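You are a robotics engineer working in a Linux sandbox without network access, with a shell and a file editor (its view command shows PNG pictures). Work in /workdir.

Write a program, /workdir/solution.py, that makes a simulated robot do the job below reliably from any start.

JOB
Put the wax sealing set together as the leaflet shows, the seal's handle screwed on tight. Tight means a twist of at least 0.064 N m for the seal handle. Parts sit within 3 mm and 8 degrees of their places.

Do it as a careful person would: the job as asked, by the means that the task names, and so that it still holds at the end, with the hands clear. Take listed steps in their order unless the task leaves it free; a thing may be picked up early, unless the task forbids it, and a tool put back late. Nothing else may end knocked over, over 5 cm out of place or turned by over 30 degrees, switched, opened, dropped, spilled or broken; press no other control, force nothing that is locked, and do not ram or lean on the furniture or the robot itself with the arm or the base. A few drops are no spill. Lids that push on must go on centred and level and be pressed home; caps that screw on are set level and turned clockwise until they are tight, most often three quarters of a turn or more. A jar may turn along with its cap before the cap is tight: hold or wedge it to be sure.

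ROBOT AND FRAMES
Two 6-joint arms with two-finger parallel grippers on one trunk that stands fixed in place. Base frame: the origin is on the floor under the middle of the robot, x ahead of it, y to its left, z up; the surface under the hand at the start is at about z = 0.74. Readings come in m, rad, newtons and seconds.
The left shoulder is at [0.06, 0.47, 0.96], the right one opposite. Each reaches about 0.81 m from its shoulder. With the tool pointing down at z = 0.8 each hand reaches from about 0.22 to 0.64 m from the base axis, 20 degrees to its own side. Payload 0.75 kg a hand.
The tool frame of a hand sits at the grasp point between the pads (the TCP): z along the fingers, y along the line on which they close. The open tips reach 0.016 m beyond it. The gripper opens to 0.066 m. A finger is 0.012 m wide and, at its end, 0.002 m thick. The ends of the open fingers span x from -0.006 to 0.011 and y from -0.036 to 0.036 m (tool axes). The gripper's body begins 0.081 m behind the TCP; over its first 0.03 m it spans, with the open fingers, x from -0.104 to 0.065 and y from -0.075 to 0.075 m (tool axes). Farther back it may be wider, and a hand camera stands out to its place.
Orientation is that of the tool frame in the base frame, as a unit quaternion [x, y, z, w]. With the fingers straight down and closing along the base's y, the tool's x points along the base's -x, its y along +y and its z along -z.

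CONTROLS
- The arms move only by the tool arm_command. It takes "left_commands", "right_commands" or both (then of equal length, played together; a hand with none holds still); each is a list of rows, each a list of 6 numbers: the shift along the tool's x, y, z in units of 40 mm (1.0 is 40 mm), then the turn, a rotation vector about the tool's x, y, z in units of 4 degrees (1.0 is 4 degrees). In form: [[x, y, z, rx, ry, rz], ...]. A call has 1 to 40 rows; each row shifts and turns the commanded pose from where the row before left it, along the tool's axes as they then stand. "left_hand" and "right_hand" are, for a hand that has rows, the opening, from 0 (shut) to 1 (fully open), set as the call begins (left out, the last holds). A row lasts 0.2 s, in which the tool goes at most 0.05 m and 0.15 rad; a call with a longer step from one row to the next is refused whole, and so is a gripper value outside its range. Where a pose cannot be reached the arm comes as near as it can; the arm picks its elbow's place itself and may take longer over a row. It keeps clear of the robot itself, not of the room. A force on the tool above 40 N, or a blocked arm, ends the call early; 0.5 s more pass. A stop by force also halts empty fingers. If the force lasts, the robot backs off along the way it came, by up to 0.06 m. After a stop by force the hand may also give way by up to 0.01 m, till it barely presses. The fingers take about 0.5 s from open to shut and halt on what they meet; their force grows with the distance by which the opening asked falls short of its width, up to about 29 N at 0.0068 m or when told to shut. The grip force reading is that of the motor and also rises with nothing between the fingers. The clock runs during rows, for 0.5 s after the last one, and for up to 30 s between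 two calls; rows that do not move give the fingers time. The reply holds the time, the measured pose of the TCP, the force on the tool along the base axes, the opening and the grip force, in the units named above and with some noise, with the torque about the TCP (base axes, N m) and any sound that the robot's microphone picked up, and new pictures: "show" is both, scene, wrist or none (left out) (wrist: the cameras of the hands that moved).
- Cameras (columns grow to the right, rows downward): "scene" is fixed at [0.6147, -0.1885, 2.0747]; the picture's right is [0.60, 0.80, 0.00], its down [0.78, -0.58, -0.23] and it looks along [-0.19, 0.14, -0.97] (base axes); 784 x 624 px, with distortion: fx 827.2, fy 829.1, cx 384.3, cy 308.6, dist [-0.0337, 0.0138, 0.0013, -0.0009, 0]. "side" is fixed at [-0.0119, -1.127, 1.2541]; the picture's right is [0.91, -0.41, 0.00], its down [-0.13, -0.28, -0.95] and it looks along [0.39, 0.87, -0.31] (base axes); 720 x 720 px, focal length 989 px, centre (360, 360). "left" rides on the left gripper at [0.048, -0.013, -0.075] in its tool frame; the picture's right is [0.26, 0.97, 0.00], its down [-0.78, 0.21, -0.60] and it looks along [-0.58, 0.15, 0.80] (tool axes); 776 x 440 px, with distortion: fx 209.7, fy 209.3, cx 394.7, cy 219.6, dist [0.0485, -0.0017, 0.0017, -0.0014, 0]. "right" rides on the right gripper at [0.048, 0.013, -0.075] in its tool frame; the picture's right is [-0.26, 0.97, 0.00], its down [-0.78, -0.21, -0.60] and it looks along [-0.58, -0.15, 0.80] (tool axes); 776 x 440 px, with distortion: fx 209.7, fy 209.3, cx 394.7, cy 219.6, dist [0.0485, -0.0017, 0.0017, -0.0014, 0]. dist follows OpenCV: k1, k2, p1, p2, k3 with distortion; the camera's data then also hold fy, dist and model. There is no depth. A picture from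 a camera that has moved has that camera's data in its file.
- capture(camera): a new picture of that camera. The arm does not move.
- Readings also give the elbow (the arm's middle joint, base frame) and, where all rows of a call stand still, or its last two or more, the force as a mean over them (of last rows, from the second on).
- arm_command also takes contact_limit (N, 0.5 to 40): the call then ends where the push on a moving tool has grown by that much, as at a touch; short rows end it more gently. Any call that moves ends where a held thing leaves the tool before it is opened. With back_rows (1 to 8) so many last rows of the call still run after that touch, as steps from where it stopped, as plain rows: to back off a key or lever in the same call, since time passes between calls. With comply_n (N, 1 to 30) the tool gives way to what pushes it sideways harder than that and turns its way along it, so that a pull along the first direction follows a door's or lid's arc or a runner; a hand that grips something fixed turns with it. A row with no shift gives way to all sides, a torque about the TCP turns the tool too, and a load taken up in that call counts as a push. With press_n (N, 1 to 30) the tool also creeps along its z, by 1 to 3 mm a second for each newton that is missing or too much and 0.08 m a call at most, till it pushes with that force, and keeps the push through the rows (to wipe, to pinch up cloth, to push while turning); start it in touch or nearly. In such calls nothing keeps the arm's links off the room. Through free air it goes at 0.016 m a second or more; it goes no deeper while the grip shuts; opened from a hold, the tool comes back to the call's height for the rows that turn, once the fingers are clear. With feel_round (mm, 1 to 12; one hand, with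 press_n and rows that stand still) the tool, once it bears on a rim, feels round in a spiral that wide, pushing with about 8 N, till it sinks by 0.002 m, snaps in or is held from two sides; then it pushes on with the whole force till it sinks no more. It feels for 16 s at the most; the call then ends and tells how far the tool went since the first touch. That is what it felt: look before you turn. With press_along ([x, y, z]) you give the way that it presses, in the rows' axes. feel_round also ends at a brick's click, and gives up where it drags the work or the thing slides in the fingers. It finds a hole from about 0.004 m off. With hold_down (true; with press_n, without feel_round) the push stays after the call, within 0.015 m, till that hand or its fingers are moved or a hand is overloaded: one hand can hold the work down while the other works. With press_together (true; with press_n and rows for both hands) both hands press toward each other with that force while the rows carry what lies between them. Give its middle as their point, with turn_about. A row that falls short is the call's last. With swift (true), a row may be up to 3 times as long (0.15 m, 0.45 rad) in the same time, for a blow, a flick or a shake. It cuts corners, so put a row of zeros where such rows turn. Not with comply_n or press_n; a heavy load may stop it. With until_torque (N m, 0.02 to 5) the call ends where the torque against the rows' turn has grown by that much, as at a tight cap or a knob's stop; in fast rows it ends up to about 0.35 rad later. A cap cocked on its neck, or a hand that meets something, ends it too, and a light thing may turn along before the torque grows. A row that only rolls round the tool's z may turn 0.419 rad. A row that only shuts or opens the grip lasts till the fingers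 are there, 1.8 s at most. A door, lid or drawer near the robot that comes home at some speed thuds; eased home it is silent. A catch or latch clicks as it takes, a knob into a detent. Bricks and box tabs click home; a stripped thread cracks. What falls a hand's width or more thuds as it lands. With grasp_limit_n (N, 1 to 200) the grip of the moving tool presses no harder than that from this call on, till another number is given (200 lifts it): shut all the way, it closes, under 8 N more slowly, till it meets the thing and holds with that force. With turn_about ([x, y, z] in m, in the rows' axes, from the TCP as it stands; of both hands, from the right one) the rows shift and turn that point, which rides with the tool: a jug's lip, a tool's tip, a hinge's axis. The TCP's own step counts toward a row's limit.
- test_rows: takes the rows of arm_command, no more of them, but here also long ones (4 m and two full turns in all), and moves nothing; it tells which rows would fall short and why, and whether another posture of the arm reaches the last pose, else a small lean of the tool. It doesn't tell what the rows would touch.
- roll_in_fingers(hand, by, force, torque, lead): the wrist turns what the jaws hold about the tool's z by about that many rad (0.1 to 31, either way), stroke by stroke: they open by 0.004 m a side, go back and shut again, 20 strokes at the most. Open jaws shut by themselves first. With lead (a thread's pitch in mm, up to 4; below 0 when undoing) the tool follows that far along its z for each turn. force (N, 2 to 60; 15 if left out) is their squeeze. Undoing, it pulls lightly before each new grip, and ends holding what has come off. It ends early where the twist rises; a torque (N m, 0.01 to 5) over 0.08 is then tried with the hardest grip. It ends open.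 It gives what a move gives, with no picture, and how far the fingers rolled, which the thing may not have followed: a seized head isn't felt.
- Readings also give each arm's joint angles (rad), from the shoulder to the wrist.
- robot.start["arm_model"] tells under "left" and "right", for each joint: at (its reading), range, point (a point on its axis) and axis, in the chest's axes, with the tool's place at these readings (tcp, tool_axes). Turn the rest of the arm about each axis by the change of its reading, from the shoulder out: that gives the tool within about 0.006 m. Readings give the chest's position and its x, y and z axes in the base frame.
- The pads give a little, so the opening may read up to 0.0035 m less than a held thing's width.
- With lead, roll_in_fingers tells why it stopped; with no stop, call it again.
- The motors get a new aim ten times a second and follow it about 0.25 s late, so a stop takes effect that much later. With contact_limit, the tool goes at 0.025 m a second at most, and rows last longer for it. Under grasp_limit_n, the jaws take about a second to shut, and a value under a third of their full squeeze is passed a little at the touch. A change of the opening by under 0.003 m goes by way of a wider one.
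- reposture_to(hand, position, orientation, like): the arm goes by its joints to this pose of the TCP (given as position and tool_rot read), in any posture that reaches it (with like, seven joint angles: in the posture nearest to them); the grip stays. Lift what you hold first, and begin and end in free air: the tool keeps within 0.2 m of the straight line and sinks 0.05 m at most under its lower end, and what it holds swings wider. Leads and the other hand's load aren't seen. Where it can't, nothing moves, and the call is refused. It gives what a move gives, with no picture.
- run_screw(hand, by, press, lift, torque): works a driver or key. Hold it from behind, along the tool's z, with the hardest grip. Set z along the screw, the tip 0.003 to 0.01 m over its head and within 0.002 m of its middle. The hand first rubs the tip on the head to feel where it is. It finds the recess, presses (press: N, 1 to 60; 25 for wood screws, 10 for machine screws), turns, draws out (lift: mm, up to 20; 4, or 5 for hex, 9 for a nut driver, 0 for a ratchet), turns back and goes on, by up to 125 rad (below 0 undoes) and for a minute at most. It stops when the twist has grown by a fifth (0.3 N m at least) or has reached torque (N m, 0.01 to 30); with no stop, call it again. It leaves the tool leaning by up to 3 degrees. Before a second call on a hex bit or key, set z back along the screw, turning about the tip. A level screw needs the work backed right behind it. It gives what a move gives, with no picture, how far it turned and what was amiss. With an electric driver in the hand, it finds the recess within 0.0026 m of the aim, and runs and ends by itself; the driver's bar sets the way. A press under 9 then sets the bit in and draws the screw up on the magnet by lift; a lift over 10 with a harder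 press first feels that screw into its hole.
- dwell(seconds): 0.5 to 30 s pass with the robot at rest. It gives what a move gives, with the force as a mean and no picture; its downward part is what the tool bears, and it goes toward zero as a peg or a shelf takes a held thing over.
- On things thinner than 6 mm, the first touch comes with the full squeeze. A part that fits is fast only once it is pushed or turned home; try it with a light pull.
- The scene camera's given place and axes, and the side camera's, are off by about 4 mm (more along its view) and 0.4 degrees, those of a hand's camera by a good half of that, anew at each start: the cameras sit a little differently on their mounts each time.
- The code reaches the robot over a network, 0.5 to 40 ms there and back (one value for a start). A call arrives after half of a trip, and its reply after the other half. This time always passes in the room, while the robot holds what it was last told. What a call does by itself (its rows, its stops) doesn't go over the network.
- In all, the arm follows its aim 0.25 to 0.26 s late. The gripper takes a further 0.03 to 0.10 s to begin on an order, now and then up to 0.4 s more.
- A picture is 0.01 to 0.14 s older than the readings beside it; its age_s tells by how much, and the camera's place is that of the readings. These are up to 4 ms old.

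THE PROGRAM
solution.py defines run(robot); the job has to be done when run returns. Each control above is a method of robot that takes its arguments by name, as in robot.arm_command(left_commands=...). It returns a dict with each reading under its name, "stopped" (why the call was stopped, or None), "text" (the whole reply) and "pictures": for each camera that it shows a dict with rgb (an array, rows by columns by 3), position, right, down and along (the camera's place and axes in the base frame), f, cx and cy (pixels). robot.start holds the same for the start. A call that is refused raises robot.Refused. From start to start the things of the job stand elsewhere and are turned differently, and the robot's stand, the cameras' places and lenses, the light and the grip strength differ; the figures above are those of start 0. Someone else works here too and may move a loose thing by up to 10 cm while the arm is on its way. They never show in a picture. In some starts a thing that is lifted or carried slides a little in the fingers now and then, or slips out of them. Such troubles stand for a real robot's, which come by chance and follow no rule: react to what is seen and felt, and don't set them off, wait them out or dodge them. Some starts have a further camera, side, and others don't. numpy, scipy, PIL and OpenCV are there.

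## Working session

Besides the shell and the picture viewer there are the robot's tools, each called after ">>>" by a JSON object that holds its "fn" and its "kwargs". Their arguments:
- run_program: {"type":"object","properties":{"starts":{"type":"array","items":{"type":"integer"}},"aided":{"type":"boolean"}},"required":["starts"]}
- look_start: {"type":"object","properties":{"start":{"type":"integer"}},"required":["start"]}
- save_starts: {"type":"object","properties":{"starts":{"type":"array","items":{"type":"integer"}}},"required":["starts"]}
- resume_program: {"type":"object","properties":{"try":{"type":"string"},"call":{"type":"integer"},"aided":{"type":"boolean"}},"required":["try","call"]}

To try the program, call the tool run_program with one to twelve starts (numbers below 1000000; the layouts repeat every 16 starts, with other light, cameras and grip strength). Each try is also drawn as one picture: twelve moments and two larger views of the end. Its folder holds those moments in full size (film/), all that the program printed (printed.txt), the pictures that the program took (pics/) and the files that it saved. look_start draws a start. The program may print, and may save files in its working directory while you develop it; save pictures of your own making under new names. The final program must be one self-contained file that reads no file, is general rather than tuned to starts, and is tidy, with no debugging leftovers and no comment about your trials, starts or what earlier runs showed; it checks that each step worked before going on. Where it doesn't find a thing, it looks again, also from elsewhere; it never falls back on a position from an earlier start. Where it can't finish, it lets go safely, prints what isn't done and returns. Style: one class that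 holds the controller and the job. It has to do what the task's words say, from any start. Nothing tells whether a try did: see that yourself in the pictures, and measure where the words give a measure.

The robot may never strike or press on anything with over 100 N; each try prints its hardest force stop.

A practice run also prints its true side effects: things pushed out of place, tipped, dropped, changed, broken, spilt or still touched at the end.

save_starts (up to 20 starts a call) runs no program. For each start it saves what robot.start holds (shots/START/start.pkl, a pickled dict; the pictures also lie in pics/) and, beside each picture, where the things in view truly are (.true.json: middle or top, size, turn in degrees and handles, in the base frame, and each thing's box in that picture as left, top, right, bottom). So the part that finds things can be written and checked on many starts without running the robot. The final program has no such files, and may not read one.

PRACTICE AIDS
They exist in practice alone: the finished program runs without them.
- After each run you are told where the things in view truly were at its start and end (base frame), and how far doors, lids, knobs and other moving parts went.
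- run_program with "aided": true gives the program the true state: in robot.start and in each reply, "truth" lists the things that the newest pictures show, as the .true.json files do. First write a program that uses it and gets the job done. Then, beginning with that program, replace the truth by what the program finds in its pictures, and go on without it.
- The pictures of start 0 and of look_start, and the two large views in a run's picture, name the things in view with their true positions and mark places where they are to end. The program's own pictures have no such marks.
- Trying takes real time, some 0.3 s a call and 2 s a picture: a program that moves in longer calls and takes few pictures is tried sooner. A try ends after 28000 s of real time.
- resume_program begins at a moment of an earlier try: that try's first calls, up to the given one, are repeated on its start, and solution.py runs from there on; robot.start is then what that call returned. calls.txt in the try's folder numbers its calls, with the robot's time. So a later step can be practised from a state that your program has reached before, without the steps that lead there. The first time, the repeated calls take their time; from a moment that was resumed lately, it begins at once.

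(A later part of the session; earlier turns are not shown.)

```bash
cd /workdir; ls; ls src exp; wc -l src/*; cat /tmp/bash_jobs.1000/e3460b501e73/stdout 2>/dev/null | tail -40; cat /tmp/bash_jobs.1000/e3460b501e73/rc 2>/dev/null; ps aux | grep t12 | head
```

```text
__pycache__
calib.py
dev.py
exp
kin.py
mk.sh
old
pics
runs
shots
solution.py
src
start0
t1.py
t10.py
t11.py
t12.py
t2.py
t3.py
t4.py
t5.py
t6.py
t7.py
t8.py
t9.py
tools.py
v
exp:
e1.py
e10.py
e11.py
e2.py
e3.py
e4.py
e5.py
e6.py
e7.py
e8.py
e9.py
lib0.py
lib1.py
log.py
truth.py

src:
a_geo.py
a_scene.py
b_belief.py
c_move.py
d_find.py
  500 src/a_geo.py
  106 src/a_scene.py
  177 src/b_belief.py
  170 src/c_move.py
   86 src/d_find.py
 1039 total
20 113.1s [-1.  7.] leaflet 0.592 0.628 rack:0mm,180deg,tilt0.0
23 101.9s [5. 7.] leaflet 0.591 []
24 100.1s [ 0. -1.] leaflet 0.590 0.622
25 95.6s [5. 1.] leaflet 0.646 [] rack:0mm,-180deg,tilt0.0
26 104.7s [-2. -9.] leaflet 0.587 0.62 rack:1mm,179deg,tilt0.0
27 99.0s [-4.  3.] leaflet 0.594 0.629 rack:2mm,180deg,tilt0.0 spoon:LOST
agent     3143  0.0  0.0   4320  2680 ?        S    18:46   0:00 grep t12
```

```bash
cd /workdir; cat src/a_geo.py
```

```text
"""Puts the wax sealing set together: tealight, pillars, ring, spoon, seal head, seal handle.

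The program keeps one belief (an extended Kalman filter) about the arms' joint errors, the cameras'
mounts and the pose of every part. Each picture corrects it by matching the parts' edges, and every
grasp and every placing is steered by that belief and checked in a new picture.
"""
from itertools import product
from types import SimpleNamespace

import cv2
import numpy as np
from scipy.spatial import cKDTree
from scipy.spatial.transform import Rotation

MM, DEG = 1e-3, np.pi / 180
UP = np.array([0.0, 0.0, 1.0])
TABLE, LEAFLET_LEAN = 0.74, 26 * DEG


# ------------------------------------------------------------------ rigid motions

def rot(vector):
    return cv2.Rodrigues(np.array(vector, float))[0]


def rotvec(matrix):
    return Rotation.from_matrix(matrix).as_rotvec()


def pose(position=(0, 0, 0), axes=None):
    T = np.eye(4)
    T[:3, 3] = position
    if axes is not None:
        T[:3, :3] = axes
    return T


def flat(x, y, z, yaw=0.0):
    return pose((x, y, z), rot((0, 0, yaw)))


def inv(T):
    return pose(-T[:3, :3].T @ T[:3, 3], T[:3, :3].T)


def apply(T, points):
    return np.asarray(points, float) @ T[:3, :3].T + T[:3, 3]


def nudge(T, step):
    """T shifted by step[:3] and turned about its own origin by step[3:], both in the outer axes."""
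    return pose(T[:3, 3] + step[:3], rot(step[3:]) @ T[:3, :3])


def gap(A, B):
    """The step that nudges A to B."""
    return np.r_[B[:3, 3] - A[:3, 3], rotvec(B[:3, :3] @ A[:3, :3].T)]


def raised(T, height):
    return pose(T[:3, 3] + height * UP, T[:3, :3])


def yaw_of(T):
    return np.arctan2(T[1, 0], T[0, 0])


def tilt_of(T):
    return np.arccos(np.clip(T[..., 2, 2], -1, 1))


def wrap(angle, period=2 * np.pi):
    return (angle + period / 2) % period - period / 2


def norm(v):
    return np.linalg.norm(v, axis=-1)


def unit(v):
    return v / np.maximum(norm(v), 1e-12)[..., None]


def heading(angle):
    return np.stack([np.cos(angle), np.sin(angle), np.zeros_like(angle, float)], -1)


def lever(point):
    """Turns a small motion given at the origin into the same motion given at point."""
    A = np.eye(6)
    A[:3, 3:] = np.cross(point, np.eye(3))
    return A


def spread(shift, turn):
    """Variances of a pose from its doubt in mm and degrees (one number or three for each)."""
    return np.diag(np.r_[np.ones(3) * shift * MM, np.ones(3) * turn * DEG] ** 2)


# ------------------------------------------------------------------ solids and their edges

def edge_rows(points, tangents, one, other, sharp):
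    """Edge samples as rows of point, tangent, the normals of the two faces, and whether they form a crease."""
    return np.stack(np.broadcast_arrays(points, tangents, one, other, np.full(3, float(sharp))), 1)


def lathe(profile, at=(0, 0, 0), axes=None, hole=False, bands=(), unseen=()):
    """A solid of revolution, or a round hole, from (radius, height) pairs in mm, bottom first."""
    r, z = np.array(profile, float).T * MM
    frame = pose(np.array(at) * MM, axes)
    back = inv(frame)
    walls = unit(np.c_[np.diff(z), -np.diff(r)]) * (-1 if hole else 1)
    faces = np.vstack([[0, 1 if hole else -1], walls, [0, 1]])
    rims = [np.zeros((0, 5, 3))]
    for i in set(range(len(r))) - set(unseen):
        out = heading(np.linspace(0, 2 * np.pi, max(16, int(2 * np.pi * r[i] / MM)), endpoint=False))
        one, other = ((m[0] * out + m[1] * UP) @ frame[:3, :3].T for m in faces[i:i + 2])
        rims.append(edge_rows(apply(frame, r[i] * out + z[i] * UP), np.cross(UP, out) @ frame[:3, :3].T,
                              one, other, faces[i] @ faces[i + 1] < 0.75 or i in bands))
    heights = np.zeros(0) if hole else np.arange(z[0] + MM / 2, z[-1], MM)
    radii, slopes = np.interp(heights, z, r), walls[np.searchsorted(z, heights) - 1]

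    def depth(points):
        p = apply(back, points)
        side = np.interp(p[..., 2], z, r) - np.hypot(p[..., 0], p[..., 1])
        return np.minimum(np.minimum(side, z[-1] - p[..., 2] + hole), p[..., 2] - z[0])

    def flanks(eye):
        eye = apply(back, eye)
        cosine = (radii - slopes[:, 1] / slopes[:, 0] * (eye[2] - heights)) / (np.hypot(*eye[:2]) + 1e-9)
        for side in (-1, 1):
            out = heading(np.arctan2(eye[1], eye[0]) + side * np.arccos(np.clip(cosine, -1, 1)))
            rows = np.stack([radii[:, None] * out + heights[:, None] * UP - back[:3, 3],
                             slopes[:, :1] * UP - slopes[:, 1:] * out, out], 1)
            yield rows[np.abs(cosine) < 0.97] @ frame[:3, :3].T

    return SimpleNamespace(hole=hole, depth=depth, rims=np.concatenate(rims), flanks=flanks)


def slab(size, at=(0, 0, 0), radius=0.0, hole=False):
    """A box, or a pocket, with its upright edges rounded; sizes in mm, at is the middle of its base."""
    half, height, at, radius = np.array(size[:2]) / 2 * MM, size[2] * MM, np.array(at) * MM, radius * MM
    arc = np.linspace(0, np.pi / 2, 7) if radius else [0.0]
    corners = np.array([at + np.r_[(half - radius) * sign, 0] + radius * heading(a + k * np.pi / 2)
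                        for k, sign in enumerate([(1, 1), (-1, 1), (-1, -1), (1, -1)]) for a in arc])
    sides = np.roll(corners, -1, 0) - corners
    walls = unit(np.cross(sides, UP)) * (-1 if hole else 1)

    def line(start, along, one, other, sharp=True):
        count = max(1, round(norm(along) / MM))
        return edge_rows(start + (np.arange(count)[:, None] + 0.5) / count * along, unit(along), one, other, sharp)

    rims = [line(c, s, w, UP if hole else -UP) for c, s, w in zip(corners, sides, walls)]
    rims += [line(c + height * UP, s, w, UP) for c, s, w in zip(corners, sides, walls)]
    if not hole:
        rims += [line(c, height * UP, walls[i], walls[i - 1], not radius) for i, c in enumerate(corners)]

    def depth(points):
        p = points - at
        x, y = (np.abs(p[..., k]) - half[k] + radius for k in (0, 1))
        side = radius - np.hypot(np.maximum(x, 0), np.maximum(y, 0)) - np.minimum(np.maximum(x, y), 0)
        return np.minimum(np.minimum(side, height - p[..., 2] + hole), p[..., 2])

    return SimpleNamespace(hole=hole, depth=depth, rims=np.concatenate(rims), flanks=lambda eye: ())


def shape(*pieces):
    """Solids less holes, with the box round them all and points on their skin."""
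    rims = np.concatenate([piece.rims for piece in pieces])
    body = SimpleNamespace(pieces=pieces, rims=rims, low=rims[:, 0].min(0) - MM, high=rims[:, 0].max(0) + MM)
    top = np.array(list(product(*(np.arange(body.low[k], body.high[k], 5 * MM) for k in (0, 1)), [body.high[2] - MM])))
    body.skin = np.concatenate([rims[::4, 0], top[depth_in(body, top) > -0.5 * MM]])
    return body


def depth_in(body, points):
    """About how far the points lie inside a shape; below 0 outside."""
    depth = np.max([piece.depth(points) for piece in body.pieces if not piece.hole], 0)
    for piece in body.pieces:
        if piece.hole:
            depth = np.minimum(depth, -piece.depth(points))
    return depth


def hidden_by(body, points, eye):
    """Which points a shape hides from eye (all in the shape's frame)."""
    ray = unit(eye - points) + 1e-9
    a, b = (body.low - points) / ray, (body.high - points) / ray
    near = np.maximum(np.minimum(a, b).max(1), 0.3 * MM)
    far = np.minimum(np.maximum(a, b).min(1), norm(eye - points))
    hidden = far > near
    if hidden.any():
        t = near[hidden, None] + (far - near)[hidden, None] * np.linspace(0, 1, 20) ** 1.5
        hidden[hidden] = (depth_in(body, points[hidden, None] + t[..., None] * ray[hidden, None]) > 0.12 * MM).any(1)
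    return hidden


# ------------------------------------------------------------------ the arms

SIDES, OTHER = {"left": 1, "right": -1}, {"left": "right", "right": "left"}
UPPER_ARM, FOREARM, HAND = np.array([0.05955, 0, 0.3]), 0.3, 0.1997
LOW, HIGH = np.array([-2.9, -1.75, 0.55, -2.9, 0.2, -2.9]), np.array([2.9, 1.18, 3.0, 2.9, 2.1, 2.9])
SAG, FRICTION = np.array([0, -12, 3, 0, -4, 0]) * 1e-3, np.array([1.5, 15, 2.5, 1, 1.5, 1.5]) * 1e-3
STIFFNESS = np.array([43, 265, 227, 20, 70, 10])
JAW, TIP = 0.066, np.array([2.8, 0, 16.5]) * MM
MOUNTS = {"left": pose(np.array([47.7, -12.6, -75.2]) * MM, rot(np.array([-31.15, -23.96, 72.42]) * DEG)),
          "right": pose(np.array([47.7, 12.6, -75.2]) * MM, rot(np.array([-25.65, -33.38, 100.8]) * DEG))}
FINGER = np.array([[(7.7, 0, 16.6), (7.7, 2.6, 16.5), (-2, 2.6, 16.5), (-2, 0, 16.6)],
                   [(17.6, 4.5, -32), (17.6, 23, -32), (-19.5, 23, -32), (-19.5, 4.8, -32)],
                   [(23, 5, -42), (24, 28, -42), (-23, 28, -42), (-23, 5.8, -42)],
                   [(24, 6, -72), (24, 34, -72), (-30, 34, -60), (-30, 7, -60)]]) * MM
HOUSING = np.array([list(product(x, y, z)) for x, y, z in [
    ((-30, 30), (-75, 75), (-130, -72)), ((30, 65), (-36, 36), (-120, -72)), ((-112, -30), (-32, 32), (-145, -81))]]) * MM
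FINGER_EDGES = np.array([[(7.95, 3.2, 15), (13.6, 14.8, -12.6)], [(-3, 0.33, 13.9), (-21.7, 5.4, -38.3)]]) * MM


def shoulder(hand):
    return np.array([0.06, 0.47 * SIDES[hand], 0.96])


def forward(hand, q):
    """The tool's pose at these joint angles, a point on each joint's axis, and the axes."""
    roll, pitch = -SIDES[hand] * UP, np.array([0.0, 1.0, 0.0])
    links = (0 * UP, UPPER_ARM, FOREARM * UP, 0 * UP, 0 * UP, HAND * UP)
    R, p, points, axes = np.eye(3), shoulder(hand), [], []
    for axis, angle, link in zip((roll, pitch, pitch, roll, pitch, roll), q, links):
        points.append(p)
        axes.append(R @ axis)
        R = R @ rot(axis * angle)
        p = p + R @ link
    return pose(p, R), np.array(points), np.array(axes)


def jacobian(hand, q, point):
    """How the tool moves at a point (base frame) with each joint."""
    _, points, axes = forward(hand, q)
    return np.c_[np.cross(axes, point - points), axes].T


def backward(hand, T):
    """The joint angles for poses of the tool, elbow up; the arm is stretched where it falls short."""
    x, y, z = np.moveaxis(T[..., :3, 3] - HAND * T[..., :3, 2] - shoulder(hand), -1, 0)
    upper, crank = norm(UPPER_ARM), np.arctan2(UPPER_ARM[0], UPPER_ARM[2])
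    bend = np.arccos(np.clip((x * x + y * y + z * z - upper ** 2 - FOREARM ** 2) / (2 * upper * FOREARM), -1, 1))
    swing = np.arctan2(y, x)
    lift = np.arctan2(np.hypot(x, y), z) - np.arctan2(FOREARM * np.sin(bend), upper + FOREARM * np.cos(bend))
    out, sine, cosine = heading(swing), np.sin(lift + bend)[..., None], np.cos(lift + bend)[..., None]
    M = np.stack([cosine * out - sine * UP, np.cross(UP, out), sine * out + cosine * UP], -2) @ T[..., :3, :3]
    s = -SIDES[hand]
    return np.stack([s * swing, lift - crank, bend + crank, s * np.arctan2(M[..., 1, 2], M[..., 0, 2]),
                     tilt_of(M), s * np.arctan2(M[..., 2, 1], -M[..., 2, 0])], -1)


def bearing(hand, point):
    """The azimuth of a point as seen from a shoulder."""
    return np.arctan2(*(point - shoulder(hand))[1::-1])


def pointing(tip, azimuth, lean):
    """The tool's pose with the fingertips at tip, leaning toward azimuth, closing along a level line."""
    R = rot((0, 0, azimuth)) @ rot((0, np.pi - lean, 0))
    return pose(np.asarray(tip) - R @ TIP, R)


def both_fingers(points, width):
    """Points of one finger, given from its inner face, on both fingers at this opening."""
    return np.array([(points + [0, width / 2, 0]) * [1, side, 1] for side in (1, -1)])


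def depth_in_hand(points, width):
    """About how far points (tool frame) lie inside the hand; below 0 outside."""
    x, y, z = points[:, 0], np.abs(points[:, 1]) - width / 2, points[:, 2]
    front, back, inner, outer = (np.interp(-z, -FINGER[:, 0, 2], FINGER[:, corner, axis])
                                 for corner, axis in ((0, 0), (2, 0), (0, 1), (1, 1)))
    depths = [np.min([front - x, x - back, y - inner, 0.9 * (outer - y), FINGER[0, 0, 2] - z], 0)]
    return np.max(depths + [np.minimum(points - box[0], box[-1] - points).min(1) for box in HOUSING], 0)


# ------------------------------------------------------------------ the parts

STOVE, POCKET = np.array([-36, 0, 0]), np.array([54, 0, 0])
HOLES = 31 * heading(np.array([90, 210, 330]) * DEG)
PILLARS = ("pillar 1", "pillar 2", "pillar 3")
SHAPES = {
    "board": shape(slab((170, 92, 14), radius=10.3), lathe([(19.6, 11.3), (19.6, 14)], STOVE, hole=True),
                   slab((25, 25, 3.6), POCKET + 10.4 * UP, hole=True),
                   *(lathe([(4, 6), (4, 14)], STOVE + at, hole=True, unseen=[0]) for at in HOLES)),
    "rack": shape(slab((180, 50, 11.7)),
                  *(lathe([(r, 4), (r, 11.7)], (x, 0, 0), hole=True, unseen=[0])
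                    for x, r in ((-69, 4), (-23, 4), (23, 4), (69, 6)))),
    "tealight": shape(lathe([(18.7, 0), (18.7, 15)])),
    **dict.fromkeys(PILLARS, shape(lathe([(2.9, 0), (3.9, 1.8), (3.9, 7)], unseen=[2]), lathe([(6, 7), (6, 49)]),
                                   lathe([(3.9, 49), (3.9, 54.2), (2.9, 56)], unseen=[0]))),
    "ring": shape(lathe([(42, 0), (42, 9.7)]), lathe([(17, 0), (17, 9.7)], hole=True),
                  *(lathe([(4.4, 0), (4.4, 9.7)], at, hole=True) for at in HOLES)),
    "spoon": shape(lathe([(20.9, -1.8), (20.9, 0)]), lathe([(10, -14), (16, -1.8)], unseen=[1]),
                   lathe([(14.8, -1), (14.8, 0)], hole=True, unseen=[0]), slab((24.5, 5.7, 1.8), (32.9, 0, -1.8)),
                   lathe([(3.5, 0), (5.7, 7), (5.7, 55.3)], (44.9, 0, 0.3), rot((0, 88 * DEG, 0)))),
    "head": shape(slab((23.8, 23.8, 12)), lathe([(2, 12), (2, 20.6)], unseen=[0])),
    "handle": shape(lathe([(7, 0), (7, 13.3), (6.3, 23.5), (11.6, 41.2), (11.85, 56.7), (8.9, 63.8)], bands=[1])),
}


def part(seat, turns, entry, pinch, width, aside=(0,), azimuths=range(0, 360, 15), rolls=(0,), opening=20):
    """How a part is handled (mm, degrees).

    seat: its place on the board; turns: by how much it may be turned there; entry: how far over its seat
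    it first meets the work; pinch, width: where the fingertips take it, and how wide it is there;
    aside, azimuths, rolls: how the hand may stand off, face and roll; opening: the play of the open fingers.
    """
    grasps = [pointing((pinch + off * heading((azimuth + 90) * DEG) + 2 * np.sin(2 * lean) * UP) * MM, azimuth * DEG, lean)
              @ pose(TIP) @ pose(axes=rot((roll * DEG, 0, 0))) @ pose(-TIP)
              for off, azimuth, lean, roll in product(aside, azimuths, np.arange(0, 91, 5) * DEG, rolls)]
    seats = [flat(*np.array(seat[:3], float) * MM, (seat[3] + turn) * DEG) for turn in range(0, 360, turns)]
    return SimpleNamespace(seats=np.array(seats), grasps=np.array(grasps), turns=turns * DEG, entry=entry * MM,
                           width=width * MM, opening=min((width + opening) * MM, JAW))


PARTS = {
    "tealight": part((-36, 0, 11.3, 0), 15, 2.7, (0, 0, 8), 37.5),
    **{name: part((*(STOVE + at)[:2], 7, 0), 15, 7, (0, 0, 30), 12) for name, at in zip(PILLARS, HOLES)},
    "ring": part((-36, 0, 56, 0), 120, 7, (0, 0, 4), 25, (-29.5, 29.5), opening=18),
    "spoon": part((-36, 0, 67.5, -35), 360, 12, (62, 0, -2), 11.4, (0,), (0, 180), range(-30, 31, 10)),
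    "head": part((54, 0, 10.4, 0), 90, 3.6, (0, 0, 7.5), 24, (0,), (0, 90, 180, 270)),
    "handle": part((54, 0, 27.3, 0), 15, 3.7, (0, 0, 43), 23.5),
}
KNOB, PAD, HANDLE_HOME = np.array([0, 0, 49]) * MM, np.array([0, 0, 8]) * MM, 22.4 * MM


# ------------------------------------------------------------------ pictures

def make_view(picture):
    """A picture with its lens, the place given for it, and an empty mask of what hides the room."""
    u, _, v = np.linalg.svd(np.column_stack([picture["right"], picture["down"], picture["along"]]))
    rgb = np.asarray(picture["rgb"])
    return SimpleNamespace(
        rgb=rgb, size=np.array(rgb.shape[1::-1]), given=pose(picture["position"], u @ v),
        focal=np.array([picture["f"], picture.get("fy", picture["f"])]),
        centre=np.array([picture["cx"], picture["cy"]]), dist=np.array(picture.get("dist", np.zeros(5)), float),
        tones=cv2.GaussianBlur(rgb.astype(np.float32), (0, 0), 0.6), masked=np.zeros(rgb.shape[:2], np.uint8),
        maps={})


def project(view, points):
    """Pixels of points given in the camera's frame."""
    z = np.maximum(points[..., 2], 1e-3)
    x, y = np.clip(points[..., 0] / z, -3, 3), np.clip(points[..., 1] / z, -3, 3)
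    k1, k2, p1, p2, k3 = view.dist
    r = x * x + y * y
    gain = 1 + r * (k1 + r * (k2 + r * k3))
    return np.stack([x * gain + 2 * p1 * x * y + p2 * (r + 2 * x * x),
                     y * gain + 2 * p2 * x * y + p1 * (r + 2 * y * y)], -1) * view.focal + view.centre


def shows(view, pixels):
    index = np.clip(np.rint(pixels), 0, view.size - 1).astype(int)
    return ((pixels > 3) & (pixels < view.size - 4)).all(-1) & (view.masked[index[..., 1], index[..., 0]] == 0)


def mask_hull(view, points, margin):
    hull = cv2.convexHull(np.rint(project(view, points.reshape(-1, 3))).astype(np.int32))
    cv2.fillConvexPoly(view.masked, hull, 1)
    cv2.polylines(view.masked, [hull], True, 1, 2 * margin + 1)


def outline(view, body, T, others=()):
    """The edges that the view shows of a shape at T (camera frame), as rows of point, tangent, outward."""
    eye = inv(T)[:3, 3]
    stride = max(1, round(2.4 * norm(eye - (body.low + body.high) / 2) / view.focal[0] / MM))
    rims = body.rims[::stride]
    one, other = (((eye - rims[:, 0]) * rims[:, k]).sum(1) > 0 for k in (2, 3))
    border = one != other
    edge = border | (one & other & (rims[:, 4, 0] > 0))
    rows = np.stack([rims[:, 0], rims[:, 1], (rims[:, 2] + rims[:, 3]) * border[:, None]], 1)[edge]
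    rows = np.concatenate([rows] + [f[::stride] for piece in body.pieces for f in piece.flanks(eye)])
    seen = apply(T, rows[:, 0])
    rows = rows[(seen[:, 2] > 0.02) & shows(view, project(view, seen))]
    for blocker, U in [(body, T), *others]:
        back = inv(U)
        rows = rows[~hidden_by(blocker, apply(back @ T, rows[:, 0]), back[:3, 3])]
    if len(rows) < 2:
        return rows
    pixels, normals = edge_pixels(view, T, rows)
    a, b = cKDTree(pixels).query_pairs(3.2, output_type="ndarray").T
    aside = np.abs(((pixels[a] - pixels[b]) * normals[a]).sum(1))
    behind = np.abs(((rows[a, 0] - rows[b, 0]) * unit(eye - rows[a, 0])).sum(1))
    twins = (np.abs((normals[a] * normals[b]).sum(1)) > 0.9) & ((aside > 0.6) | (behind > 2 * stride * MM))
    blurred = np.r_[a[twins], b[twins]]
    return np.delete(rows, blurred[norm(rows[blurred, 2]) == 0], 0)


def edge_pixels(view, T, rows):
    """Where edge rows fall in the picture, and their normals there, pointing out of the shape."""
    pixels, ahead, out = (project(view, apply(T, rows[:, 0] + step * 1e-4)) for step in (0, rows[:, 1], rows[:, 2]))
    normals = unit(ahead - pixels)[:, ::-1] * [1, -1]
    return pixels, normals * np.where(((out - pixels) * normals).sum(1) < 0, -1, 1)[:, None]


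def find_edges(view, pixels, normals, reach):
    """For each pixel the offset of the likeliest edge along its normal, and that edge's strength."""
    offsets = np.arange(-reach - 1, reach + 1.01, 0.5)
    profile = 0
    for side in (-0.7, 0.7):
        at = (pixels + side * normals[:, ::-1] * [1, -1])[:, None] + normals[:, None] * offsets[:, None]
        profile = profile + cv2.remap(view.tones, at.astype(np.float32), None, cv2.INTER_CUBIC,
                                      borderMode=cv2.BORDER_REPLICATE) / 2
    scale = 2 * np.sqrt(np.maximum(profile.mean(1, keepdims=True), 0) + 8)
    strength = norm((profile[:, 2:] - profile[:, :-2]) / scale)
    middle = strength[:, 1:-1]
    peak = (middle >= strength[:, :-2]) & (middle > strength[:, 2:])
    best = (peak * np.sqrt(middle) * np.exp(-0.5 * (offsets[2:-2] / (0.6 * reach)) ** 2)).argmax(1)
    index = np.arange(len(pixels))
    a, b, c = (strength[index, best + k] for k in range(3))
    return offsets[best + 2] + np.clip(0.25 * (c - a) / np.maximum(2 * b - a - c, 1e-6), -0.25, 0.25), b * peak[index, best]


def edge_maps(view, blur):
    """How much each pixel looks like an edge, as a vector at twice the angle of the edge's normal."""
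    if not view.maps:
        roots = np.sqrt(view.tones + 8)
        dx, dy = cv2.Sobel(roots, -1, 1, 0, scale=1 / 8), cv2.Sobel(roots, -1, 0, 1, scale=1 / 8)
        xx, xy, yy = (cv2.transform(a * b, np.ones((1, 3))) for a, b in ((dx, dx), (dx, dy), (dy, dy)))
        strength = np.sqrt(xx + yy) + 1e-6
        gain = strength / (strength + 0.35) / (cv2.magnitude(xx - yy, 2 * xy) + 1e-6)
        gain *= np.minimum(strength / cv2.dilate(strength, np.ones((3, 3))), 1) ** 2 * (view.masked == 0)
        view.maps[0] = np.dstack([(xx - yy) * gain, 2 * xy * gain])
    if blur not in view.maps:
        view.maps[blur] = cv2.GaussianBlur(view.maps[0], (0, 0), blur) * (1 + blur)
    return view.maps[blur]


def edge_scores(view, poses, rows, blur):
    """How well the edge rows fit the picture at each of many poses (camera frame)."""
    turn, shift = poses[:, :3, :3].transpose(0, 2, 1), poses[:, None, :3, 3]
    pixels = project(view, rows[:, 0] @ turn + shift)
    x, y = np.moveaxis(unit(project(view, (rows[:, 0] + 1e-4 * rows[:, 1]) @ turn + shift) - pixels), -1, 0)
    found = cv2.remap(edge_maps(view, blur), pixels.astype(np.float32), None, cv2.INTER_LINEAR)
    return np.maximum(found[..., 0] * (y * y - x * x) - found[..., 1] * 2 * x * y, -0.05).mean(1)


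def nudged_poses(T, steps):
    poses = np.tile(T, (len(steps), 1, 1))
    poses[:, :3, :3] = Rotation.from_rotvec(steps[:, 3:]).as_matrix() @ T[:3, :3]
    poses[:, :3, 3] += steps[:, :3]
    return poses


def search_edges(view, T, rows, doubt, pixels, rng):
    """The step from T, drawn by its doubt (that many pixels wide), at which the edge rows fit best."""
    rows = rows[::max(1, len(rows) // 70)]
    root = np.linalg.cholesky(doubt)
    best, width, count = np.zeros((1, 6)), 1.2, int(np.clip(250 * pixels, 400, 3000))
    while True:
        draws = np.r_[best, best[rng.integers(len(best), size=count)] + width * rng.normal(size=(count, 6))]
        blur = int(np.clip(round(width * pixels / 3), 1, 3))
        scores = edge_scores(view, nudged_poses(T, draws @ root.T), rows, blur) - 0.002 * (draws ** 2).sum(1)
        best = draws[np.argsort(-scores)[:12]]
        if width * pixels < 1.0:
            return root @ best[0]
        width, count = width * 0.45, max(400, count * 2 // 3)


def pixel_slopes(view, T, rows, normals):
    """How far each edge row moves along its normal in the picture for a step of T."""
    points = apply(T, rows[:, 0])
    slopes = np.column_stack([((project(view, points + step) - project(view, points)) * normals).sum(1) / 1e-5
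                              for step in np.eye(3) * 1e-5])
    return np.c_[slopes, np.cross(points - T[:3, 3], slopes)]


def fit_edges(view, T, rows, doubt, step):
    """Refines the step from T; gives it, the picture's information on it, and the share of edges found."""
    prior = np.zeros((7, 7))
    prior[:6, :6], prior[6, 6] = np.linalg.inv(doubt), 1 / 0.25 ** 2
    guess, border = np.r_[step, 0.0], norm(rows[:, 2]) > 0
    for reach in (3, 2, 1.5):
        U = nudge(T, guess[:6])
        pixels, normals = edge_pixels(view, U, rows)
        slopes = np.c_[pixel_slopes(view, U, rows, normals), border]
        offsets, strength = find_edges(view, pixels, normals, reach)
        wanted = offsets + slopes[:, :6] @ guess[:6]
        trust = np.clip(strength / 0.25 - 0.6, 0, 1) / (0.3 ** 2 * max(2, len(rows) / 40))
        for _ in range(3):
            misses = wanted - slopes @ guess
            weights = trust / (1 + (misses / (reach / 3)) ** 2) ** 2
            information = slopes.T @ (slopes * weights[:, None])
            guess = np.linalg.solve(information + prior, slopes.T @ (weights * wanted))
    swell = information[:6, 6]
    return (guess[:6], information[:6, :6] - np.outer(swell, swell) / (information[6, 6] + prior[6, 6]),
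            np.mean((np.abs(misses) < 0.8) & (strength > 0.25)))


def locate(view, T, rows, doubt, rng):
    """Finds edge rows near the pose T (camera frame): the pose, the information on it, the share of edges."""
    doubt = doubt + spread(0.1, 0.1)
    slopes = pixel_slopes(view, T, rows, edge_pixels(view, T, rows)[1])
    pixels = np.sqrt(np.mean((slopes @ doubt * slopes).sum(1)))
    step = search_edges(view, T, rows, doubt, pixels, rng) if pixels > 0.9 else np.zeros(6)
    step, information, share = fit_edges(view, T, rows, doubt, step)
    return SimpleNamespace(pose=nudge(T, step), information=information, share=share)
```

```bash
cd /workdir; kill 3007; cat src/a_scene.py src/b_belief.py
```

```text
# ------------------------------------------------------------------ the table from above

GRAIN, CORNER, EXTENT = 1.5 * MM, np.array([0.78, 0.48]), (640, 380)
DARK_WOOD, LIGHT_WOOD = [(0.22, -0.13, -0.5, 0.1, 0.09, 0.35)], [(0.19, -0.28, 0.08, 0.09, 0.1, 0.25)]
WHITE, RED = [(0.02, -0.04, 0.45, 0.08, 0.1, 0.17)], [(0.65, -0.1, -0.8, 0.25, 0.18, 0.45)]
BRASS = [(0.25, -1.0, -0.1, 0.15, 0.3, 0.55), (0.1, -0.5, 0.45, 0.15, 0.3, 0.15), *WHITE]
BARE = [(0, 0, -0.15, 0.06, 0.06, 0.4)]


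def looks(tint, patches, period, *rests):
    """How a thing shows from above: its colour at these points, after what turn it looks the same, how it lies.

    A tint lists log(red / green), log(blue / green) and log(green) against the table, then their tolerances.
    A rest is a height and a pitch (mm, degrees).
    """
    return SimpleNamespace(tint=np.array(tint), patches=np.array(patches) * MM, period=period * DEG,
                           rests=[pose((0, 0, z * MM), rot((0, pitch * DEG, 0))) for z, pitch in rests])


def circle(radius, height, count=8):
    return radius * heading((np.arange(count) + 0.5) * 2 * np.pi / count) + height * UP


LOOKS = {
    "board": looks(DARK_WOOD, list(product((15, 30, 75), (-35, -22, 22, 35), [14])), 360, (0, 0)),
    "rack": looks(LIGHT_WOOD, list(product((-84, -46, 0, 46, 84), (-18, 18), [11.7])), 360, (0, 0)),
    "ring": looks(DARK_WOOD, circle(23, 9.7), 120, (0, 0)),
    "spoon": looks(RED, circle(6, -5), 360, (15, 6.6)),
    "tealight": looks(WHITE, circle(11, 15), 0, (0, 0)),
    "handle": looks(RED, circle(5, 52), 0, (0, 0), (7, 83.5)),
    "head": looks(BRASS, circle(8, 12), 90, (0, 0)),
    **dict.fromkeys(PILLARS, looks(BRASS, [(0, 0, z) for z in range(12, 45, 8)], 0, (6, 90), (0, 0))),
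}


def on_table(column, row):
    return np.stack(np.broadcast_arrays(CORNER[0] - GRAIN * row, CORNER[1] - GRAIN * column, TABLE), -1)


def lifted(points, eye, height):
    """Where the rays from eye to these points pass that high over the table."""
    return eye + (points - eye) * (1 - height / (eye[2] - TABLE))


def overhead(view, T):
    """The view of a camera at T, redrawn as if it looked straight down, with its colours against the table's."""
    points = on_table(*np.meshgrid(*map(np.arange, EXTENT)))
    source = project(view, apply(inv(T), points)).astype(np.float32)
    cy, cx = (CORNER - T[:2, 3]) / GRAIN
    top = make_view(dict(rgb=cv2.remap(view.rgb, source, None, cv2.INTER_CUBIC), position=T[:3, 3], cx=cx, cy=cy,
                         right=(0, -1, 0), down=(-1, 0, 0), along=(0, 0, -1), f=(T[2, 3] - TABLE) / GRAIN))
    top.masked[~shows(view, source)] = 1
    colours = np.log(top.tones + 8) @ np.array([[1, 0, 0], [-1, -1, 1], [0, 1, 0]], np.float32)
    middle = (np.abs(points[..., :2] - (0.47, 0)) < (0.12, 0.3)).all(-1) & (top.masked == 0)
    top.colours = colours - np.median(colours[middle], 0)
    return top


def tinted(colours, tint):
    """How well colours fit a tint, from 0 to 1."""
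    return np.max([np.exp(-0.5 * (((colours - t[:3]) / t[3:]) ** 2).sum(-1)) for t in np.array(tint, np.float32)], 0)


def likely_places(top, name, rest, count=5):
    """The poses on the table at which a thing, resting that way, best fits the view from above."""
    look, eye, back = LOOKS[name], top.given[:3, 3], inv(top.given)
    body = SHAPES[name]
    period = look.period if tilt_of(rest) < 0.5 else 2 * np.pi
    anchor = apply(rest, look.patches.mean(0))
    middle = np.r_[np.clip(eye[:2], (0.4, -0.1), (0.5, 0.1)), TABLE]
    reach = norm(apply(rest, body.skin)[:, :2] - anchor[:2]).max()
    half = int(reach / GRAIN / (1 - 0.07 / (eye[2] - TABLE))) + 16
    layers = np.dstack([edge_maps(top, 1), 0.4 * tinted(top.colours, look.tint)])
    layers = cv2.copyMakeBorder(layers, *[half] * 4, cv2.BORDER_CONSTANT)
    yaws = np.linspace(0, period, int(period * reach / (3 * GRAIN)) + 1, endpoint=False)
    unmasked = SimpleNamespace(**{**vars(top), "masked": 0 * top.masked})
    scores = []
    for yaw in yaws:
        T = back @ flat(*middle, yaw) @ pose(anchor * [-1, -1, 0]) @ rest
        origin = project(top, apply(T, look.patches.mean(0)))
        pixels, normals = edge_pixels(top, T, outline(unmasked, body, T))
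        x, y = normals.T
        template = np.zeros((2 * half + 1, 2 * half + 1, 3), np.float32)
        for at, values in ((pixels, np.c_[x * x - y * y, 2 * x * y, 0 * x]), (project(top, apply(T, look.patches)), UP)):
            column, row = np.clip(np.rint(at - origin).astype(int) + half, 0, 2 * half).T
            np.add.at(template, (row, column), values / len(at))
        scores.append(cv2.matchTemplate(layers, template, cv2.TM_CCORR))
    best = np.max(scores, 0)
    rows, columns = np.nonzero((best == cv2.dilate(best, np.ones((15, 15)))) & (best > 0.3))
    for row, column in sorted(zip(rows, columns), key=lambda at: -best[at])[:3 * count]:
        yaw = yaws[np.argmax([score[row, column] for score in scores])]
        x, y, _ = lifted(on_table(column, row), eye, anchor[2])
        yield flat(x, y, TABLE, yaw) @ pose(anchor * [-1, -1, 0]) @ rest


def leaflet_foot(top, board):
    """How far ahead the leaflet stands: the first long edge across the table behind the board."""
    far, y = apply(board, SHAPES["board"].skin)[:, 0].max(), np.linspace(-0.17, 0.17, 110)
    feet, slants = np.arange(far + 0.008, far + 0.16, GRAIN), np.linspace(-0.1, 0.1, 21)
    x = feet[:, None, None] + slants[:, None] * y
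    pixels = np.stack(np.broadcast_arrays(CORNER[1] - board[1, 3] - y, CORNER[0] - x), -1) / GRAIN
    level = -cv2.remap(edge_maps(top, 1)[..., 0], pixels.reshape(-1, len(y), 2).astype(np.float32), None, cv2.INTER_LINEAR)
    lines = level.mean(1).reshape(x.shape[:2]).max(1)
    return feet[np.argmax(lines > max(0.2, 0.5 * lines.max()))]


BLOCKS = [hand + suffix for hand in SIDES for suffix in (" joints", "", " camera")] + ["scene", *SHAPES]
SLOT = {name: slice(6 * i, 6 * i + 6) for i, name in enumerate(BLOCKS)}
FIT_DOUBT, NO_DOUBT = spread(0.1, 0.1), spread(0, 0)
SHIFTED, SLID = spread((4, 4, 0.3), (0.3, 0.3, 6)), spread((2.5, 0.3, 2.5), (1, 7, 1))
FOUND, PLAIN = 0.55, 0.75
RELEASE, FIRM_TWIST = 0.014, 0.12


class Assembler:
    """The controller and the job. A step that fails raises RuntimeError, and is tried again."""

    def __init__(self, robot):
        self.robot, self.reply = robot, robot.start
        self.rng = np.random.default_rng(0)
        self.local, self.parent = {}, {}
        self.cov = np.zeros((6 * len(BLOCKS),) * 2)
        self.offset = {hand: np.zeros(6) for hand in SIDES}
        self.joints = {hand: self.read_joints(hand) for hand in SIDES}
        self.aim = {hand: self.joints[hand].copy() for hand in SIDES}
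        self.lag = {hand: SAG.copy() for hand in SIDES}
        self.way = {hand: np.zeros(6) for hand in SIDES}
        for hand in SIDES:
            self.suppose(hand, None, pose(), spread(1, 0.2))
            self.suppose(hand + " camera", hand, MOUNTS[hand], spread(2.3, 0.2))
            self.loosen(hand + " joints", np.diag(np.repeat([1.2, 2.8], 3) * DEG) ** 2)
        self.suppose("scene", None, make_view(robot.start["pictures"]["scene"]).given, spread((4, 4, 7), 0.4))
        self.calibrated, self.missed, self.tight = set(), [], False
        self.clutter, self.ground, self.leaflet = np.zeros((0, 3)), np.zeros((0, 3)), 0.59

    # -------------------------------------------------------------- the belief

    def suppose(self, name, parent, T, doubt):
        """Forgets what was known of a thing and takes it to be at T in its parent's frame."""
        self.local[name], self.parent[name] = T, parent
        self.cov[SLOT[name]] = self.cov[:, SLOT[name]] = 0
        self.loosen(name, doubt)

    def loosen(self, name, doubt):
        self.cov[SLOT[name], SLOT[name]] += doubt

    def frame(self, name):
        """A thing's pose in the base frame, and how it moves (at the base's origin) with the belief."""
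        J = np.zeros((6, len(self.cov)))
        if name is None:
            return pose(), J
        if name in SIDES:
            q = self.joints[name] + self.offset[name]
            outer, J[:, SLOT[name + " joints"]] = forward(name, q)[0], jacobian(name, q, np.zeros(3))
        else:
            outer, J = self.frame(self.parent[name])
        T = outer @ self.local[name]
        J[:, SLOT[name]] = lever(-T[:3, 3]) @ np.kron(np.eye(2), outer[:3, :3])
        return T, J

    def where(self, name):
        return self.frame(name)[0]

    def relative(self, name, other):
        """A thing's pose in another's frame, and how a step of it there follows from the belief."""
        (T, J), (U, K) = self.frame(name), self.frame(other)
        return inv(U) @ T, np.kron(np.eye(2), U[:3, :3].T) @ lever(T[:3, 3]) @ (J - K)

    def attach(self, name, parent):
        """From now on the thing moves with this parent."""
        change = np.eye(len(self.cov))
        self.local[name], change[SLOT[name]] = self.relative(name, parent)
        self.parent[name], self.cov = parent, change @ self.cov @ change.T

    def correct(self, name, other, found, information):
        """Takes in that a thing is at the pose found in another's frame, with that information."""
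        total = np.zeros(len(self.cov))
        for _ in range(3):
            T, J = self.relative(name, other)
            gain = self.cov @ J.T
            doubt = J @ gain + FIT_DOUBT
            change = gain @ np.linalg.solve(doubt, gap(T, found) + J @ total) - total
            total += change
            for hand in SIDES:
                self.offset[hand] += change[SLOT[hand + " joints"]]
            for thing in self.local:
                self.local[thing] = nudge(self.local[thing], change[SLOT[thing]])
        self.cov -= gain @ np.linalg.solve(np.eye(6) + information @ doubt, information) @ gain.T
        self.cov = (self.cov + self.cov.T) / 2

    def read_joints(self, hand):
        return backward(hand, pose(self.reply[hand + "_position"],
                                   Rotation.from_quat(self.reply[hand + "_tool_rot"]).as_matrix()))

    def width(self, hand):
        return self.reply[hand + "_grip_width"]

    def note_joints(self, hand, q):
        """The arm has gone to these readings; the farther it went, the less is known of its errors."""
        change = np.abs(q - self.joints[hand])
        self.joints[hand] = q
        self.loosen(hand + " joints", np.diag(np.minimum(change, 0.6)) * (0.15 * DEG) ** 2)
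        kept = np.exp(-change @ [2, 2, 1, 0.5, 0.5, 0.3])
        self.cov[SLOT[hand]] *= kept
        self.cov[:, SLOT[hand]] *= kept
        self.local[hand] = nudge(pose(), kept * gap(pose(), self.local[hand]))
        self.loosen(hand, (1 - kept ** 2) * spread(1, 0.2) + spread(0.1, 0.02))

    # -------------------------------------------------------------- seeing

    def parts(self):
        return [name for name in SHAPES if name in self.local]

    def edges_of(self, view, name, T=None):
        """The edge rows that the view should show of a thing, where it is believed to be or at T."""
        back = inv(self.where(view.camera))
        others = [(SHAPES[other], back @ self.where(other)) for other in self.parts() if other != name]
        return outline(view, SHAPES[name], back @ (self.where(name) if T is None else T), others)

    def measure(self, view, name, rows, extra=NO_DOUBT):
        """Fits a thing's edge rows to the picture, within the belief's doubt and an extra one of its own."""
        T, J = self.relative(name, view.camera)
        own = J[:, SLOT[name]]
        fit = locate(view, T, rows, J @ self.cov @ J.T + own @ extra @ own.T, self.rng)
        fit.extra = extra
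        return fit

    def accept(self, view, name, fit):
        self.loosen(name, fit.extra)
        self.correct(name, view.camera, fit.pose, fit.information)

    def take_in(self, view, needed=()):
        """Matches every part that the view shows enough of, the plainest first; gives those found.

        A needed part that fits poorly is sought more widely.
        """
        counts = {name: len(self.edges_of(view, name)) for name in self.parts()}
        found = []
        for name in sorted(counts, key=counts.get, reverse=True):
            if counts[name] < 20 or len(rows := self.edges_of(view, name)) < 20:
                continue
            fit = self.measure(view, name, rows)
            for scale in (0, 1, 5) if name in needed else ():
                if fit.share < PLAIN:
                    wider = self.measure(view, name, rows, scale * (SLID if self.parent[name] in SIDES else SHIFTED))
                    fit = wider if wider.share > max(fit.share + 0.1, FOUND + 0.02 * scale) else fit
            if fit.share >= (FOUND if name in needed else PLAIN):
                self.accept(view, name, fit)
                found.append(name)
        return found

    def find_fingers(self, view, hand):
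        """Finds how the camera sits on the hand from the fingers' edges."""
        ends = both_fingers(FINGER_EDGES, self.width(hand)).reshape(-1, 2, 3)
        rows = np.array([(a + t * (b - a), unit(b - a), 0 * a) for a, b in ends for t in np.linspace(0, 1, 20)])
        fit = self.measure(view, hand, rows)
        if fit.share >= PLAIN:
            self.accept(view, hand, fit)
            self.calibrated.add(hand)

    def capture(self, camera):
        """A new view from the scene camera, or from a hand's with the fingers masked."""
        view = make_view(self.robot.capture(camera=camera)["pictures"][camera])
        view.camera = camera + " camera" * (camera in SIDES)
        if camera in SIDES:
            self.note_joints(camera, backward(camera, view.given @ inv(MOUNTS[camera])))
            if camera not in self.calibrated:
                self.find_fingers(view, camera)
            for finger in apply(inv(self.local[view.camera]), both_fingers(FINGER, self.width(camera))):
                for k in range(len(finger) - 1):
                    mask_hull(view, finger[k:k + 2], 3)
        return view

    def look(self, hand, *needed):
        """Takes a picture with a hand's camera into the belief; it has to show the needed parts."""
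        if name := self.held(hand):
            self.loosen(name, spread(0.15, 0.3))
        found = self.take_in(self.capture(hand), needed)
        for name in set(needed) - set(found):
            raise RuntimeError(f"the {name} does not show where it should be")
        return found
```

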